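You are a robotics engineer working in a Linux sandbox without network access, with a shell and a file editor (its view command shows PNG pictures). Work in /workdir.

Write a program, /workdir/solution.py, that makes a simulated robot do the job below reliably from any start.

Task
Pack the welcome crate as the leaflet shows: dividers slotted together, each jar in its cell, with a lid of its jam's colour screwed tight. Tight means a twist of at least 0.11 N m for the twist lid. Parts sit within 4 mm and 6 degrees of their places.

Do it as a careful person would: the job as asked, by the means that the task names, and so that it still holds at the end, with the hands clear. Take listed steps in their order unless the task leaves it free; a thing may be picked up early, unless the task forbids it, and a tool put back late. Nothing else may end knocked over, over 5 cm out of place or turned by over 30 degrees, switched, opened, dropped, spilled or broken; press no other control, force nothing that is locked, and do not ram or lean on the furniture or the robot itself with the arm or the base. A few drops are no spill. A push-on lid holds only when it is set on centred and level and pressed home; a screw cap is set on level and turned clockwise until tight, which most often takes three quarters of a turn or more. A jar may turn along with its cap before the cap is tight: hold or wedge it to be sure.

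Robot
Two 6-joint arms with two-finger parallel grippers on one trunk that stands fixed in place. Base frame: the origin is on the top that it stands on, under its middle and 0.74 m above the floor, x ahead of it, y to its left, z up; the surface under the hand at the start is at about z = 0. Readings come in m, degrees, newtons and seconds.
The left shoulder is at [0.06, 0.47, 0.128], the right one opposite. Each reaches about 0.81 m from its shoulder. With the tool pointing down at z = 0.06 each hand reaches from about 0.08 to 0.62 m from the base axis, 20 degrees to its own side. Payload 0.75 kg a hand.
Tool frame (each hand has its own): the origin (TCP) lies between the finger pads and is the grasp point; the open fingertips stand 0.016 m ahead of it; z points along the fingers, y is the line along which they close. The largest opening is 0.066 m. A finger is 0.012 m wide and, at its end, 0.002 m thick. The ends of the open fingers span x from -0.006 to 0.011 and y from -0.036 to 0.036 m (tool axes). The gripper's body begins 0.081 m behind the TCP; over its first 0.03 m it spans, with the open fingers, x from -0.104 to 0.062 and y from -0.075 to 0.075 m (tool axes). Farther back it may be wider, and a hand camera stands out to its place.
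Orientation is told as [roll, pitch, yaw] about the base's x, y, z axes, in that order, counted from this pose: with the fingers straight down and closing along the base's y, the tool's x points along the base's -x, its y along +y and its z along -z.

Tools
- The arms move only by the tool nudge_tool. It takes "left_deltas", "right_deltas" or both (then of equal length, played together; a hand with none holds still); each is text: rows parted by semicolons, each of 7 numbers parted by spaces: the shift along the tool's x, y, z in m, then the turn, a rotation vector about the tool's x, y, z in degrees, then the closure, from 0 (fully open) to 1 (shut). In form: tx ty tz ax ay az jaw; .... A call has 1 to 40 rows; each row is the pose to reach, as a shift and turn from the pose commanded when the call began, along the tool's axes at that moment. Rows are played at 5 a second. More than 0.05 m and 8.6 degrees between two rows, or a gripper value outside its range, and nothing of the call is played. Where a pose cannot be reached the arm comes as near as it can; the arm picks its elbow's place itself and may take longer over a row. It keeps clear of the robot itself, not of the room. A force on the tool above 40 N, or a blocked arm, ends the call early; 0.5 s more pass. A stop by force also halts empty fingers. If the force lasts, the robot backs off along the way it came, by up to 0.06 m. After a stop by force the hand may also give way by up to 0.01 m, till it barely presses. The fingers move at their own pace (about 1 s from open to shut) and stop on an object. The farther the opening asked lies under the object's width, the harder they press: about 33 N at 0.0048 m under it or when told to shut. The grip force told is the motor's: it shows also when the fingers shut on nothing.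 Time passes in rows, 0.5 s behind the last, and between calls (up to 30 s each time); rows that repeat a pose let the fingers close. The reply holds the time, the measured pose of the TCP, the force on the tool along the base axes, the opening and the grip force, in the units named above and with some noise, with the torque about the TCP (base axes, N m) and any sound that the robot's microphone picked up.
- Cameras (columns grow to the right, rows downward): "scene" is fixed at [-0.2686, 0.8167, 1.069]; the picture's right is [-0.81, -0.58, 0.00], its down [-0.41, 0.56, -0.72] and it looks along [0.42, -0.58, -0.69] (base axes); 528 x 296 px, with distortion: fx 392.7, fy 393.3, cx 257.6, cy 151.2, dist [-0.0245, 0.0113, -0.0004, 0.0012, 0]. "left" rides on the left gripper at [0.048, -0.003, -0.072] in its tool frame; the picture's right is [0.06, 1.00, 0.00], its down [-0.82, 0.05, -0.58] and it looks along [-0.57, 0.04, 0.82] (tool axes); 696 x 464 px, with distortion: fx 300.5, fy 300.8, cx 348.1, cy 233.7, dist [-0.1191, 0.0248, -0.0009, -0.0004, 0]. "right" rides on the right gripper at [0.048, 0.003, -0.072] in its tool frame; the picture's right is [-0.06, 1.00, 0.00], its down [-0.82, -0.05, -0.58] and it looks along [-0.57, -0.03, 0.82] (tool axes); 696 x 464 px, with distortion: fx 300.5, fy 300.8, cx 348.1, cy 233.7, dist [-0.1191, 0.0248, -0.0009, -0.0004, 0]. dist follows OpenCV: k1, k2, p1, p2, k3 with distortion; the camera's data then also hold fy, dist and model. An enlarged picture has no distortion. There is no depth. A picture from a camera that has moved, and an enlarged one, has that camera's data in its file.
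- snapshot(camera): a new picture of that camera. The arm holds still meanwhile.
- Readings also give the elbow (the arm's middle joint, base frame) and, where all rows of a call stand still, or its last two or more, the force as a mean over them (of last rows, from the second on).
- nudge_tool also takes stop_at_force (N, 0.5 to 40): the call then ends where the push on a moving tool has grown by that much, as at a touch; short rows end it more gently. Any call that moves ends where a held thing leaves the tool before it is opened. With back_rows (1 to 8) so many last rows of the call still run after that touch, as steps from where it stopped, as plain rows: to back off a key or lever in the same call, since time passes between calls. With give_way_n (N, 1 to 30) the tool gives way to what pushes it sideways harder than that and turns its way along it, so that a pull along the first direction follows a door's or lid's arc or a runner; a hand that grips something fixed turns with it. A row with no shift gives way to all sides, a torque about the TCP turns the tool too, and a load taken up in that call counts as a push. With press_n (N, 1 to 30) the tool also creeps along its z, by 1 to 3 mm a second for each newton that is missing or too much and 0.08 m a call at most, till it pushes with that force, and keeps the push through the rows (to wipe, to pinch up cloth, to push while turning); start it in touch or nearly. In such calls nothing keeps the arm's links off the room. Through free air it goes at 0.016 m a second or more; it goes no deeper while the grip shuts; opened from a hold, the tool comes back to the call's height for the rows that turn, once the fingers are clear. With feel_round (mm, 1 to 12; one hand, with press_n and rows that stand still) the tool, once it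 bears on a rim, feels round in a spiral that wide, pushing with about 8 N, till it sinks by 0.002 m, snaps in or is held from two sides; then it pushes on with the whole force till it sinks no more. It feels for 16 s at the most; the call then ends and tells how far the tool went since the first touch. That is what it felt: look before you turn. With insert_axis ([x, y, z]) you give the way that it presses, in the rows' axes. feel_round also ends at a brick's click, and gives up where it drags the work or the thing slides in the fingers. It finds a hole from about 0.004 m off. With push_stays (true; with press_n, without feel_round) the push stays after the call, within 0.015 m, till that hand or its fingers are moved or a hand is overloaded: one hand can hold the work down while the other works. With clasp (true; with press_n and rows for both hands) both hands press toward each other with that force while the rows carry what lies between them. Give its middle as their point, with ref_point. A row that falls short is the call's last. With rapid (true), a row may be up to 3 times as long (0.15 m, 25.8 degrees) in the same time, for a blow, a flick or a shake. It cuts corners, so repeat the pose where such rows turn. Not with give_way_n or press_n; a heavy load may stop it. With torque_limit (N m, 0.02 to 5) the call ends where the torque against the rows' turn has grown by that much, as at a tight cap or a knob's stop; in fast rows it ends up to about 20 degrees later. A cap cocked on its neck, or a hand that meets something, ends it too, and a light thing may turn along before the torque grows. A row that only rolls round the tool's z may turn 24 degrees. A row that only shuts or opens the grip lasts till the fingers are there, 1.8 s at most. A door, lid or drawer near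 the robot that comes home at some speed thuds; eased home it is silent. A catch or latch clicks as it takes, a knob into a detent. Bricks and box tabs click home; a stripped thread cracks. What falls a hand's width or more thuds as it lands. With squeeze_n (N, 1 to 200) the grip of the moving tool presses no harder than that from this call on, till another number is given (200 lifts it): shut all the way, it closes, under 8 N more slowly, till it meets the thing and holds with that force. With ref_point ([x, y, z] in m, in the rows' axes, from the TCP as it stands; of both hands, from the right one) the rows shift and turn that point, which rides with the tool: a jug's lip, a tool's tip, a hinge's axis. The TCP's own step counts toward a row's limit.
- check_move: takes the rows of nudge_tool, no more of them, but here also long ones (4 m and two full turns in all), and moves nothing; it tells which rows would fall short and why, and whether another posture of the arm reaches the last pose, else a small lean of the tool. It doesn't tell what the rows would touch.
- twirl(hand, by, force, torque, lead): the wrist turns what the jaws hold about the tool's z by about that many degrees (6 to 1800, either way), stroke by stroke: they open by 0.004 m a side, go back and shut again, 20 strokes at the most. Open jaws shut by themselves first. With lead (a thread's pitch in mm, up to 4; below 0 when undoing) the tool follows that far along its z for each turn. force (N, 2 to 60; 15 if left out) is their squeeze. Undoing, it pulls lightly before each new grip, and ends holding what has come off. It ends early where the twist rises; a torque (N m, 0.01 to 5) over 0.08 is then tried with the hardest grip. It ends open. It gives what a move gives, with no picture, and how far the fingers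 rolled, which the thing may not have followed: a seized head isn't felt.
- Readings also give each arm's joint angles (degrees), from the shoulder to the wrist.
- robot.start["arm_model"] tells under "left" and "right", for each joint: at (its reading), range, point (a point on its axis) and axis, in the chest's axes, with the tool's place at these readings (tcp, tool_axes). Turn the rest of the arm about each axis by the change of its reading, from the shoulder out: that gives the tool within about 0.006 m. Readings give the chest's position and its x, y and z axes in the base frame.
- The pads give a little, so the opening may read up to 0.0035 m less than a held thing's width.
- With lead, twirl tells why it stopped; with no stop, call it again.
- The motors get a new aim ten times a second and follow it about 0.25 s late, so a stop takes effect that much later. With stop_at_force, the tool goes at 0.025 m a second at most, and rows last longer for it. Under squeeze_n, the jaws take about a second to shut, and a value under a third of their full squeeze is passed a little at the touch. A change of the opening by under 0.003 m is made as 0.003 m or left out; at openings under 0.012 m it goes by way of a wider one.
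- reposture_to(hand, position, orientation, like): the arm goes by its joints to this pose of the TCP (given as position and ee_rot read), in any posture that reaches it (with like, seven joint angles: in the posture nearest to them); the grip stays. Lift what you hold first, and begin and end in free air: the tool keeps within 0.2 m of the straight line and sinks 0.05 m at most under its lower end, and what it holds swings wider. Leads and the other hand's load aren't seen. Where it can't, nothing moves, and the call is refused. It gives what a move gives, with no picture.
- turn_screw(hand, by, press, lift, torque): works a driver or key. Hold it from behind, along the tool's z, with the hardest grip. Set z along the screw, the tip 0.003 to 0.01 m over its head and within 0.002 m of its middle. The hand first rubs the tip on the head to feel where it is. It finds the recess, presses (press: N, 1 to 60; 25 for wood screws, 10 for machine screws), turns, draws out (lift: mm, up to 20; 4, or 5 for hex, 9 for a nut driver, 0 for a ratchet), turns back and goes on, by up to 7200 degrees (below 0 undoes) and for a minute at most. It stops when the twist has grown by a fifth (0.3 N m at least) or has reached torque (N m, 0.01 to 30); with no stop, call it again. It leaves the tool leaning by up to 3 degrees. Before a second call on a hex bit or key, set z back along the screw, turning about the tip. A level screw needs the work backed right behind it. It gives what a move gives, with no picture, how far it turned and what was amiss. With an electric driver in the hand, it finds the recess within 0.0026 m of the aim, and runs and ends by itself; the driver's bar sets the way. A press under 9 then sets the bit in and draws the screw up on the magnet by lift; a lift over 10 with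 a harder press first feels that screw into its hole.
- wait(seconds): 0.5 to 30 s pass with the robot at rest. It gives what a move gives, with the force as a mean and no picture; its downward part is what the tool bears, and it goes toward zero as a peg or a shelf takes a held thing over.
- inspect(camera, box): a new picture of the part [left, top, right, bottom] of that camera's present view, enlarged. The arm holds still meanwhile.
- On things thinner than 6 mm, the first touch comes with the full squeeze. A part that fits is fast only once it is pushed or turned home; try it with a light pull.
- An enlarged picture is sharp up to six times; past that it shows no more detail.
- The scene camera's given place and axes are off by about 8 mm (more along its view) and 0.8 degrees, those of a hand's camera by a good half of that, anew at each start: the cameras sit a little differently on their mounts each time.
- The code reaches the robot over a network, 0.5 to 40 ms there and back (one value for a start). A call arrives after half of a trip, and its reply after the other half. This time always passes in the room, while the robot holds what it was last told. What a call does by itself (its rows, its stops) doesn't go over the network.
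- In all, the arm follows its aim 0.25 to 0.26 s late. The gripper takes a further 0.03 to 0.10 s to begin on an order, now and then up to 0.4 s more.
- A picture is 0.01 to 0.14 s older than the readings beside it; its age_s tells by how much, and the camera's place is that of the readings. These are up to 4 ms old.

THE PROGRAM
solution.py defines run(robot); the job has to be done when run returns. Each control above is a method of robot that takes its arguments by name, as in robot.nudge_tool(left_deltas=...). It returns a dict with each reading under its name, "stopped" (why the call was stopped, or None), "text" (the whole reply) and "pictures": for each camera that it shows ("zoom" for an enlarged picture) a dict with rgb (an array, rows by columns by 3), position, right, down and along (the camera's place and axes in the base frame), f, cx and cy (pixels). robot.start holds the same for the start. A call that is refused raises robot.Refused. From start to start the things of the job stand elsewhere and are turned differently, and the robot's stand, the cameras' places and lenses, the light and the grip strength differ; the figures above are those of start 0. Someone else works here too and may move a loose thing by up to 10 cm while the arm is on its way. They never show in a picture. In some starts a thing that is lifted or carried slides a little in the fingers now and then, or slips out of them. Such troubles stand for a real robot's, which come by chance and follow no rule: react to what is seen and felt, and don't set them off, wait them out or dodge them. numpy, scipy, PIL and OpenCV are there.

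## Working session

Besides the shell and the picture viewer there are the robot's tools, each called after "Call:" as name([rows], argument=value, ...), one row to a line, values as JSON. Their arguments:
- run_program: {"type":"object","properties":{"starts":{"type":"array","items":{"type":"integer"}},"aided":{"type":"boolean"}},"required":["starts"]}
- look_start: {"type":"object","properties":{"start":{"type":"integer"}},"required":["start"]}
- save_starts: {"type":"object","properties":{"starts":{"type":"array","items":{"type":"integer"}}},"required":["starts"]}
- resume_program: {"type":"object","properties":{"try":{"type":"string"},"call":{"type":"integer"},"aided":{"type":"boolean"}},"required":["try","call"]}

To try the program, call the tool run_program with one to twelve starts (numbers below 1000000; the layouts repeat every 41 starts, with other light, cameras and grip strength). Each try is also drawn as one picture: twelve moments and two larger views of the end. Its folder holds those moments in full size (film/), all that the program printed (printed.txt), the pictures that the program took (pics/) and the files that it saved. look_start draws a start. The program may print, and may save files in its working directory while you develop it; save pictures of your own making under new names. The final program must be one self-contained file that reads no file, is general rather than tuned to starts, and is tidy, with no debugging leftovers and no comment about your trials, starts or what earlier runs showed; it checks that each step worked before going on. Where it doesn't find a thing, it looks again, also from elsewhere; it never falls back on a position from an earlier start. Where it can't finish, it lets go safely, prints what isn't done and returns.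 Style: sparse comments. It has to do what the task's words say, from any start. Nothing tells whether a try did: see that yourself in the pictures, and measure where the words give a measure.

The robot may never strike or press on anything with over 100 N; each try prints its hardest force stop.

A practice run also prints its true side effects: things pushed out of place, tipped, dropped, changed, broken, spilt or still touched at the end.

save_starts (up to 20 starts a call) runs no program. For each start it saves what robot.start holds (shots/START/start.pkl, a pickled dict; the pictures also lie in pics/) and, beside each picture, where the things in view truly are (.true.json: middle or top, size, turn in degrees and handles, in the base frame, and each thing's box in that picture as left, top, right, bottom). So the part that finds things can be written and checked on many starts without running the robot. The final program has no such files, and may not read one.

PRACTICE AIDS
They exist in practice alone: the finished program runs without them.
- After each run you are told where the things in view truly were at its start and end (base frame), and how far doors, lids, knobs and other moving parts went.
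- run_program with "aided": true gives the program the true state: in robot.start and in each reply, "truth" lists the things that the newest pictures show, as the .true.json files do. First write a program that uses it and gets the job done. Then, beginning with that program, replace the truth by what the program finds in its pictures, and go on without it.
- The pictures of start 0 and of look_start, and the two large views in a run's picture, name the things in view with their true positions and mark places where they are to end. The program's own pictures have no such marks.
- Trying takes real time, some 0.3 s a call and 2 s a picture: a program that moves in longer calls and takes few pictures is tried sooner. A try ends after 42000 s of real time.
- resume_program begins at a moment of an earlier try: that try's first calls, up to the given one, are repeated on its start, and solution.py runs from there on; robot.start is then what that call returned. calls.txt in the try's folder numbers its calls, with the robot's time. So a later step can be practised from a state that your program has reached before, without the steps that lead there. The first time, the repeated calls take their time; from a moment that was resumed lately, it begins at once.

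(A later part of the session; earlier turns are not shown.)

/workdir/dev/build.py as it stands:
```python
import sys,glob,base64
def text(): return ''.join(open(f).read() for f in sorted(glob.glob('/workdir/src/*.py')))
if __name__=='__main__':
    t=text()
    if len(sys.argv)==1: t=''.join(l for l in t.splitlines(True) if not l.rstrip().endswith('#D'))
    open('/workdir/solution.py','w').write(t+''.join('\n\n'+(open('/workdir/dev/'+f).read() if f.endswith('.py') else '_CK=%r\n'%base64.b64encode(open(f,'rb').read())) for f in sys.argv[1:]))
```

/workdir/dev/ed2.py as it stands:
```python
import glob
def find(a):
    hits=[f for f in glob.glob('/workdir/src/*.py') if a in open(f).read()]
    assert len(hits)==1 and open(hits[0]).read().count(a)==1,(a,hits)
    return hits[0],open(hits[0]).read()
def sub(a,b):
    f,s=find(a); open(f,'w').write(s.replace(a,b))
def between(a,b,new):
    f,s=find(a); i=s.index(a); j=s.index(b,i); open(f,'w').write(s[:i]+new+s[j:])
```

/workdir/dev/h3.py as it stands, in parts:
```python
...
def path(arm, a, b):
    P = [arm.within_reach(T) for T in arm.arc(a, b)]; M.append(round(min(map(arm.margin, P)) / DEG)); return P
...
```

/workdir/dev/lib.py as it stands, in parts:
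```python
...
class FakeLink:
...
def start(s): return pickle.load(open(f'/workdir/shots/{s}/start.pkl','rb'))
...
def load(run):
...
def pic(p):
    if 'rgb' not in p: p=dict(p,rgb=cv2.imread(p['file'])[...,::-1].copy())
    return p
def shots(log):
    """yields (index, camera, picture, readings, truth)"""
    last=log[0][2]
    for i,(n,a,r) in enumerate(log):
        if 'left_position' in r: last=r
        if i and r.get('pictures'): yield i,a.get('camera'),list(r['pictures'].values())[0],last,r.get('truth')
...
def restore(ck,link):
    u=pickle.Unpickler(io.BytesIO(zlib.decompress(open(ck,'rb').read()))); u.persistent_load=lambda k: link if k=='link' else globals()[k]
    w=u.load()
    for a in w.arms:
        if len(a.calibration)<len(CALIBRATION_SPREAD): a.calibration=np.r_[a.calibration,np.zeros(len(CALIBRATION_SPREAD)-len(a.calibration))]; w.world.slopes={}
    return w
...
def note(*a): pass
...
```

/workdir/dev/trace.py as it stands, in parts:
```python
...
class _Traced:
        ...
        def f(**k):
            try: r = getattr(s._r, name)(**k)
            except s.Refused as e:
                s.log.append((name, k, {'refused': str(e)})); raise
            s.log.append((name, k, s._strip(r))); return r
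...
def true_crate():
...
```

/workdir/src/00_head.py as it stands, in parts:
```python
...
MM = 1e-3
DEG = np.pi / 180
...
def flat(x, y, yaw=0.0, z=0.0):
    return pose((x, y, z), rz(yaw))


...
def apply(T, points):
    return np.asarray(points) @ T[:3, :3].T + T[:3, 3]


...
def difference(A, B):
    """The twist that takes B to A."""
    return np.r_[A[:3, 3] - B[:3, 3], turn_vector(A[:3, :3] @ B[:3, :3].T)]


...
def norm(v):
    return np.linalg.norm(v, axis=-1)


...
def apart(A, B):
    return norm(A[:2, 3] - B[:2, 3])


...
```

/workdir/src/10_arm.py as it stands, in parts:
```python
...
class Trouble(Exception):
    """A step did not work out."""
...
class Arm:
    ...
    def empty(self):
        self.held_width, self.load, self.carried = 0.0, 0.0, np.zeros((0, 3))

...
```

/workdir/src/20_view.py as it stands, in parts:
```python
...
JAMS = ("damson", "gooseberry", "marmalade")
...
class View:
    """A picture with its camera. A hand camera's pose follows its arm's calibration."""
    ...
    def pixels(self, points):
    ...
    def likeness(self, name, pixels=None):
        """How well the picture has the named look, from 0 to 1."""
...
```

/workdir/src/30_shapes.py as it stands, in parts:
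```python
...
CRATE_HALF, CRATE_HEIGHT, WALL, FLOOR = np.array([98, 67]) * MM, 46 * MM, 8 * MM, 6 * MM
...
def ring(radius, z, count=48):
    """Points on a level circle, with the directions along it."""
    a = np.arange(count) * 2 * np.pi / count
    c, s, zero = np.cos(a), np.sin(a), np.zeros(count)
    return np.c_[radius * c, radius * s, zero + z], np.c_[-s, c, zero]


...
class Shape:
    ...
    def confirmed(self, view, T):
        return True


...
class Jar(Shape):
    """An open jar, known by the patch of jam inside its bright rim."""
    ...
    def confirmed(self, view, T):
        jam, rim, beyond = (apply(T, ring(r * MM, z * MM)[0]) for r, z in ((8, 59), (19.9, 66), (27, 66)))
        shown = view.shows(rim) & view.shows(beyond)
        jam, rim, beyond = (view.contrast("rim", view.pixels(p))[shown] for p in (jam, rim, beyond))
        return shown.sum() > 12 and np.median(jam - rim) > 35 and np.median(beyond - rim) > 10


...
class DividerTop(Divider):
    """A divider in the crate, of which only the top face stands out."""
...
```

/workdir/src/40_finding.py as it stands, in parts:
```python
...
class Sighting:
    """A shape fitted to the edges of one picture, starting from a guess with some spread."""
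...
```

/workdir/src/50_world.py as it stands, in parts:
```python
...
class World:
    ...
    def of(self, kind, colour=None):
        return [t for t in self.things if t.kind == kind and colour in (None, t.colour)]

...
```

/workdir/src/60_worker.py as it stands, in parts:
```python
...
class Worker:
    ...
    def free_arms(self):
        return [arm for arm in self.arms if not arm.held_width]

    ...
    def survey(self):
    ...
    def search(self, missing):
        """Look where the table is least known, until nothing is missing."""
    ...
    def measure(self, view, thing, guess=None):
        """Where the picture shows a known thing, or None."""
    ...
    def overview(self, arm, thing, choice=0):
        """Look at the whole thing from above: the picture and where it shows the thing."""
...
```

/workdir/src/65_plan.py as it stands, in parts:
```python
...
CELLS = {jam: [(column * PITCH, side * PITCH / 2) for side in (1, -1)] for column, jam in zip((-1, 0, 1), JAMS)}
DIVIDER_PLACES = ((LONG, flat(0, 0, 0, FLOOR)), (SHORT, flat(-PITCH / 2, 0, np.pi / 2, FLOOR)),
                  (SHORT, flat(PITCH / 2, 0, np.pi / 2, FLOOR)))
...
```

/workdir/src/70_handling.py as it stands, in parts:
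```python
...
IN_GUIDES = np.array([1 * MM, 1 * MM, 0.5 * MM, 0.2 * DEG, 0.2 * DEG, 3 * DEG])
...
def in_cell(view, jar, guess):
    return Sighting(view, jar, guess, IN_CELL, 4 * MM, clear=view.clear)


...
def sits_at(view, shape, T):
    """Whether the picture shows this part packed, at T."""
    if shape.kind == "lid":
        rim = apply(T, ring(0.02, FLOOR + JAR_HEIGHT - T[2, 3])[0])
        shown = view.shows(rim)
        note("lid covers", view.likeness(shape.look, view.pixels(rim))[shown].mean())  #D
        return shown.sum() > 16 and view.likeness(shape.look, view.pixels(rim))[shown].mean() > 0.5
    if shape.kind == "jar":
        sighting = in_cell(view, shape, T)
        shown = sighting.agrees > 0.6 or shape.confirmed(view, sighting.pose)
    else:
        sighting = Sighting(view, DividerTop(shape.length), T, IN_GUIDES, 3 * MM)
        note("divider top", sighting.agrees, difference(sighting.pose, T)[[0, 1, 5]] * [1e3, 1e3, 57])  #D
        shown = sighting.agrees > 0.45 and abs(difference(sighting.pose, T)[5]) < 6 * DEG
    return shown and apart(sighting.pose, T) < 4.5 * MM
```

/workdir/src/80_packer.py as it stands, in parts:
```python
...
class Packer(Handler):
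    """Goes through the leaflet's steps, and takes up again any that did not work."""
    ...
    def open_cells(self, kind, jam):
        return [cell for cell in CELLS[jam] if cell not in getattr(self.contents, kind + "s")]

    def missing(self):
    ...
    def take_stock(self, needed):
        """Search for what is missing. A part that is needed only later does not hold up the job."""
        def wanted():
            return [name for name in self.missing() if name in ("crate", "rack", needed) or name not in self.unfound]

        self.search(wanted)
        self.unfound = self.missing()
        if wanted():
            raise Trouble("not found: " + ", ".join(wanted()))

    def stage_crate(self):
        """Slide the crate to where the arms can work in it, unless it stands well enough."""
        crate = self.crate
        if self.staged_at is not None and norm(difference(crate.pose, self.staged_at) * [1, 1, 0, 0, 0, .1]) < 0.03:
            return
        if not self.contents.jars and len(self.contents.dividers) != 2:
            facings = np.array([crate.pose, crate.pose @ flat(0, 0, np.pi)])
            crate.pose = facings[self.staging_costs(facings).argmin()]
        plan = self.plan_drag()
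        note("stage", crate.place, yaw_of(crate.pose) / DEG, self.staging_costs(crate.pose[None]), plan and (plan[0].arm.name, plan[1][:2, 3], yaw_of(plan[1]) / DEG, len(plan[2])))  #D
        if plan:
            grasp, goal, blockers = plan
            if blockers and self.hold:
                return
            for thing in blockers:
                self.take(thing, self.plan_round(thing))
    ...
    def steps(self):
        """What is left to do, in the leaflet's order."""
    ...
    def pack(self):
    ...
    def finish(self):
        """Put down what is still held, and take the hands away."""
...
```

```bash
cd /workdir && python - <<'E'
import sys
sys.path.insert(0,'dev')
from ed2 import sub, between
between('''    if shape.kind == "jar":
        sighting = in_cell(view, shape, T)''','''    return shown and apart(sighting.pose, T) < 4.5 * MM''','''    if shape.kind == "jar":
        sighting = in_cell(view, shape, T)
        return (sighting.agrees > 0.6 or shape.confirmed(view, sighting.pose)) and apart(sighting.pose, T) < 8 * MM
    sighting = Sighting(view, DividerTop(shape.length), T, IN_GUIDES, 3 * MM)
    note("divider top", sighting.agrees, difference(sighting.pose, T)[[0, 1, 5]] * [1e3, 1e3, 57])  #D
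    shown = sighting.agrees > 0.45 and abs(difference(sighting.pose, T)[5]) < 6 * DEG
''')
sub('''        self.search(wanted)
        self.unfound = self.missing()
        if wanted():
            raise Trouble("not found: " + ", ".join(wanted()))
''','''        self.search(wanted)
        self.unfound = self.missing()
        lacking = wanted()
        if lacking == [needed] and needed.endswith(" jar"):
            self.recount_jars(needed.split()[0])
        if lacking:
            raise Trouble("not found on the table: " + ", ".join(lacking))

    def recount_jars(self, jam):
        """A jar that is nowhere on the table may have dropped into its cell."""
        arm = min(self.free_arms(), key=lambda arm: norm(arm.shoulder - self.crate.place))
        arm.jaw = 0.0
        for choice in range(3):
            view, crate = self.overview(arm, self.crate, choice)
            for cell in self.open_cells("jar", jam):
                T = crate @ flat(*cell, 0, FLOOR)
                surface = view.pixels(apply(T, ring(8 * MM, 59 * MM)[0]))
                if view.likeness(jam, surface).mean() > 0.6 and sits_at(view, Jar(jam), T):
                    self.contents.jars.append(cell)
''')
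E
tail -22 src/70_handling.py
cat > dev/z2.py <<'E'
from lib import *
import collections
cnt=collections.Counter()
for d in sorted(glob.glob('/workdir/runs/%s_*'%sys.argv[1])):
    log=load(d); L=FakeLink(log[0][2])
    cks=sorted(glob.glob(d+'/ck*.ck'),key=lambda f:int(f.split('/ck')[1][:-3]))
    if len(cks)<10: continue
    sh=list(shots(log))
    for ck in cks:
        k=int(ck.split('/ck')[1][:-3]); L.last=log[0][2]; w=restore(ck,L)
        if len(w.contents.dividers)<3 or w.contents.lids or w.hold or not w.world.of('crate'): continue
        i,c,p,last,tr=[s for s in sh if s[0]<=k][-1]
        L.last=last; arm=w.arms[c=='right']; arm.empty(); v=View(pic(p),arm)
        C=w.measure(v,w.crate)
        if C is None: continue
        for jam in JAMS:
            for cell in CELLS[jam]:
                T=C@flat(*cell,0,FLOOR)
                col=v.likeness(jam,v.pixels(apply(T,ring(8*MM,59*MM)[0]))).mean()>.6
                s=bool(sits_at(v,Jar(jam),T)); there=cell in w.contents.jars
                cnt[jam,'there' if there else 'empty','sits' if s else '-','col' if col else '-']+=1
                if s and not there: print(d,k,jam,in_cell(v,Jar(jam),T).agrees,Jar(jam).confirmed(v,in_cell(v,Jar(jam),T).pose),col)
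for k in sorted(cnt): print(k,cnt[k])
E
cd dev; python z2.py 044 > /tmp/a & python z2.py 050 > /tmp/b; wait; cat /tmp/a /tmp/b
```

```text
def divider_skew(view, T, clear):
    sightings = [Sighting(view, DividerTop(SHORT), T, IN_GUIDES, 2 * MM, T @ flat(0, 0, yaw * DEG), clear)
                 for yaw in (0, -4, 4, -7, 7)]
    best = max(sightings, key=lambda sighting: sighting.agrees * sighting.seen)
    return difference(best.pose, T)[5] if best.agrees > 0.5 and best.doubt[5] < 0.6 * DEG else None


def sits_at(view, shape, T):
    """Whether the picture shows this part packed, at T."""
    if shape.kind == "lid":
        rim = apply(T, ring(0.02, FLOOR + JAR_HEIGHT - T[2, 3])[0])
        shown = view.shows(rim)
        note("lid covers", view.likeness(shape.look, view.pixels(rim))[shown].mean())  #D
        return shown.sum() > 16 and view.likeness(shape.look, view.pixels(rim))[shown].mean() > 0.5
    if shape.kind == "jar":
        sighting = in_cell(view, shape, T)
        return (sighting.agrees > 0.6 or shape.confirmed(view, sighting.pose)) and apart(sighting.pose, T) < 8 * MM
    sighting = Sighting(view, DividerTop(shape.length), T, IN_GUIDES, 3 * MM)
    note("divider top", sighting.agrees, difference(sighting.pose, T)[[0, 1, 5]] * [1e3, 1e3, 57])  #D
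    shown = sighting.agrees > 0.45 and abs(difference(sighting.pose, T)[5]) < 6 * DEG
    return shown and apart(sighting.pose, T) < 4.5 * MM
('damson', 'empty', '-', '-') 38
('damson', 'there', '-', '-') 5
('damson', 'there', 'sits', 'col') 133
('gooseberry', 'empty', '-', '-') 86
('gooseberry', 'there', '-', '-') 5
('gooseberry', 'there', 'sits', 'col') 85
('marmalade', 'empty', '-', '-') 108
('marmalade', 'empty', '-', 'col') 31
('marmalade', 'there', '-', '-') 1
('marmalade', 'there', 'sits', '-') 1
('marmalade', 'there', 'sits', 'col') 35
/workdir/runs/050_start150 460 marmalade 0.3620689655172414 True True
('damson', 'empty', '-', '-') 30
('damson', 'there', '-', '-') 3
('damson', 'there', 'sits', '-') 4
('damson', 'there', 'sits', 'col') 105
('gooseberry', 'empty', '-', '-') 70
('gooseberry', 'there', '-', '-') 2
('gooseberry', 'there', 'sits', 'col') 70
('marmalade', 'empty', '-', '-') 84
('marmalade', 'empty', '-', 'col') 27
('marmalade', 'empty', 'sits', 'col') 1
('marmalade', 'there', 'sits', 'col') 30
```

```bash
cd /workdir && python - <<'E'
import sys
sys.path.insert(0,'dev')
from ed2 import sub
sub("if view.likeness(jam, surface).mean() > 0.6 and sits_at(view, Jar(jam), T):","if view.likeness(jam, surface).mean() > 0.6 and in_cell(view, Jar(jam), T).agrees > 0.7:")
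E
cat > dev/r7.py <<'E'
def run(robot):
    robot.start['pictures'] = {c: robot.snapshot(camera=c)['pictures'][c] for c in ('left', 'right')}
    w = Packer(robot)
    w.contents.dividers = [p for _, p in DIVIDER_PLACES]; w.stock.holds.clear()
    w.contents.jars = list(CELLS["damson"])
    w.survey(); w.search(lambda: [n for n in w.missing() if n == "crate"])
    view, crate = w.overview(w.arms[0], w.crate)
    if not any(sits_at(view, Jar("damson"), crate @ flat(*c, 0, FLOOR)) for c in CELLS["damson"]):
        w.crate.pose = w.crate.pose @ flat(0, 0, np.pi)
    w.pack(); w.finish()
    print([n for n, *_ in w.steps()], true_crate())
E
python dev/build.py r7.py trace.py
```

```text
(no output)
```

Call:
resume_program(try="057_start221", call=358, aided=true)

```text
start 221: the program ran to its end; ended at 1707 s after 770 calls; force stops 0; side effects: none; picture: runs/060_start221/film.png
truly, at the start (base frame, m): welcome crate middle [0.326, 0.004, 0.023], turned -96.0 degrees; long divider middle [0.453, -0.253, 0.027], turned -82.0 degrees; short divider middle [0.413, -0.259, 0.027], turned -82.0 degrees; short divider middle [0.374, -0.264, 0.027], turned -82.0 degrees; small damson jam jar middle [0.116, 0.118, 0.033], turned 160.0 degrees; small damson jam jar middle [0.435, 0.444, 0.033], turned -37.0 degrees; small gooseberry jam jar middle [0.49, 0.349, 0.033], turned 138.0 degrees; small gooseberry jam jar middle [0.284, 0.229, 0.033], turned -66.0 degrees; small marmalade jar middle [0.123, 0.244, 0.033], turned -131.0 degrees; small marmalade jar middle [0.212, 0.355, 0.033], turned 9.0 degrees; twist lid middle [0.266, -0.177, 0.006], turned 28.0 degrees; twist lid middle [0.505, 0.065, 0.006], turned -29.0 degrees; twist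 lid middle [0.038, -0.148, 0.006], turned -23.0 degrees; twist lid middle [0.138, -0.044, 0.006], turned -23.0 degrees; twist lid middle [0.096, -0.284, 0.006], turned -87.0 degrees; twist lid middle [0.437, 0.211, 0.006], turned 104.0 degrees
truly, at the end (base frame, m): welcome crate middle [0.325, 0.001, 0.023], turned -96.0 degrees; long divider middle [0.324, 0.002, 0.025], turned -96.0 degrees; short divider middle [0.321, -0.029, 0.025], turned 174.0 degrees; short divider middle [0.328, 0.033, 0.025], turned -3.0 degrees; small damson jam jar middle [0.35, -0.066, 0.039], turned 110.0 degrees; small damson jam jar middle [0.286, -0.059, 0.039], turned 103.0 degrees; small gooseberry jam jar middle [0.292, 0.005, 0.039], turned 52.0 degrees; small gooseberry jam jar middle [0.354, -0.003, 0.039], turned 90.0 degrees; small marmalade jar middle [0.361, 0.06, 0.039], turned -120.0 degrees; small marmalade jar middle [0.3, 0.065, 0.039], turned -40.0 degrees; twist lid middle [0.35, -0.066, 0.069], turned -126.0 degrees; twist lid middle [0.286, -0.059, 0.069], turned 129.0 degrees; twist lid middle [0.354, -0.003, 0.069], turned 139.0 degrees; twist lid middle [0.292, 0.005, 0.069], turned 154.0 degrees; twist lid middle [0.361, 0.06, 0.069], turned 143.0 degrees; twist lid middle [0.3, 0.065, 0.069], turned -93.0 degrees
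gooseberry jar: not found on the table: gooseberry jar
[] TRUE der(-1,-1,25 y0) der(30,-1,25 y0) der(-32,-0,25 y3) jar(64,32,39) jar(64,-33,39) jar(-1,-33,39) jar(1,29,39) jar(-62,30,39) jar(-61,-32,39) lid(64,32,69) lid(64,-33,69) lid(1,29,69) lid(-1,-33,69) lid(-62,30,69) lid(-61,-32,69)
```

```bash
cd /workdir && python dev/build.py && python -m py_compile solution.py && python dev/lint.py; grep -n -i -E "note\(|truth|#D|checkpoint|traceback|open\(|pickle" solution.py; wc -l solution.py; mkdir -p bak/061 && cp -r src solution.py bak/061/; cat dev/endpics.py; python dev/endpics.py 057
```

```text
unused top run 2501
unused local confirmed view 631
unused local confirmed T 631
unused local outline eye 752
longest [(114, 1127), (114, 1656), (114, 1731), (115, 1573), (115, 1596), (115, 1719), (115, 2300), (116, 2359), (117, 913), (117, 2334), (118, 1567), (119, 1721)]
2507 solution.py
import glob, cv2, sys, numpy as np
T=[]
for d in sorted(glob.glob(f'/workdir/runs/{sys.argv[1]}_*')):
    f=sorted(glob.glob(d+'/pics/*.png'),key=lambda s:int(s.split('/')[-1].split('_')[0]))[-1]
    im=cv2.resize(cv2.imread(f)[0:300,160:540],(228,180)); cv2.putText(im,d[-3:],(5,18),0,.6,(255,255,255),2)
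    e=cv2.imread(sorted(glob.glob(d+'/film/*.png'))[-1]); T.append(np.hstack([im,cv2.resize(e,(320,180),interpolation=cv2.INTER_AREA)]))
while len(T)%3: T.append(T[0]*0)
cv2.imwrite('/workdir/view/m.png',np.vstack([np.hstack(T[i:i+3]) for i in range(0,len(T),3)]))
```

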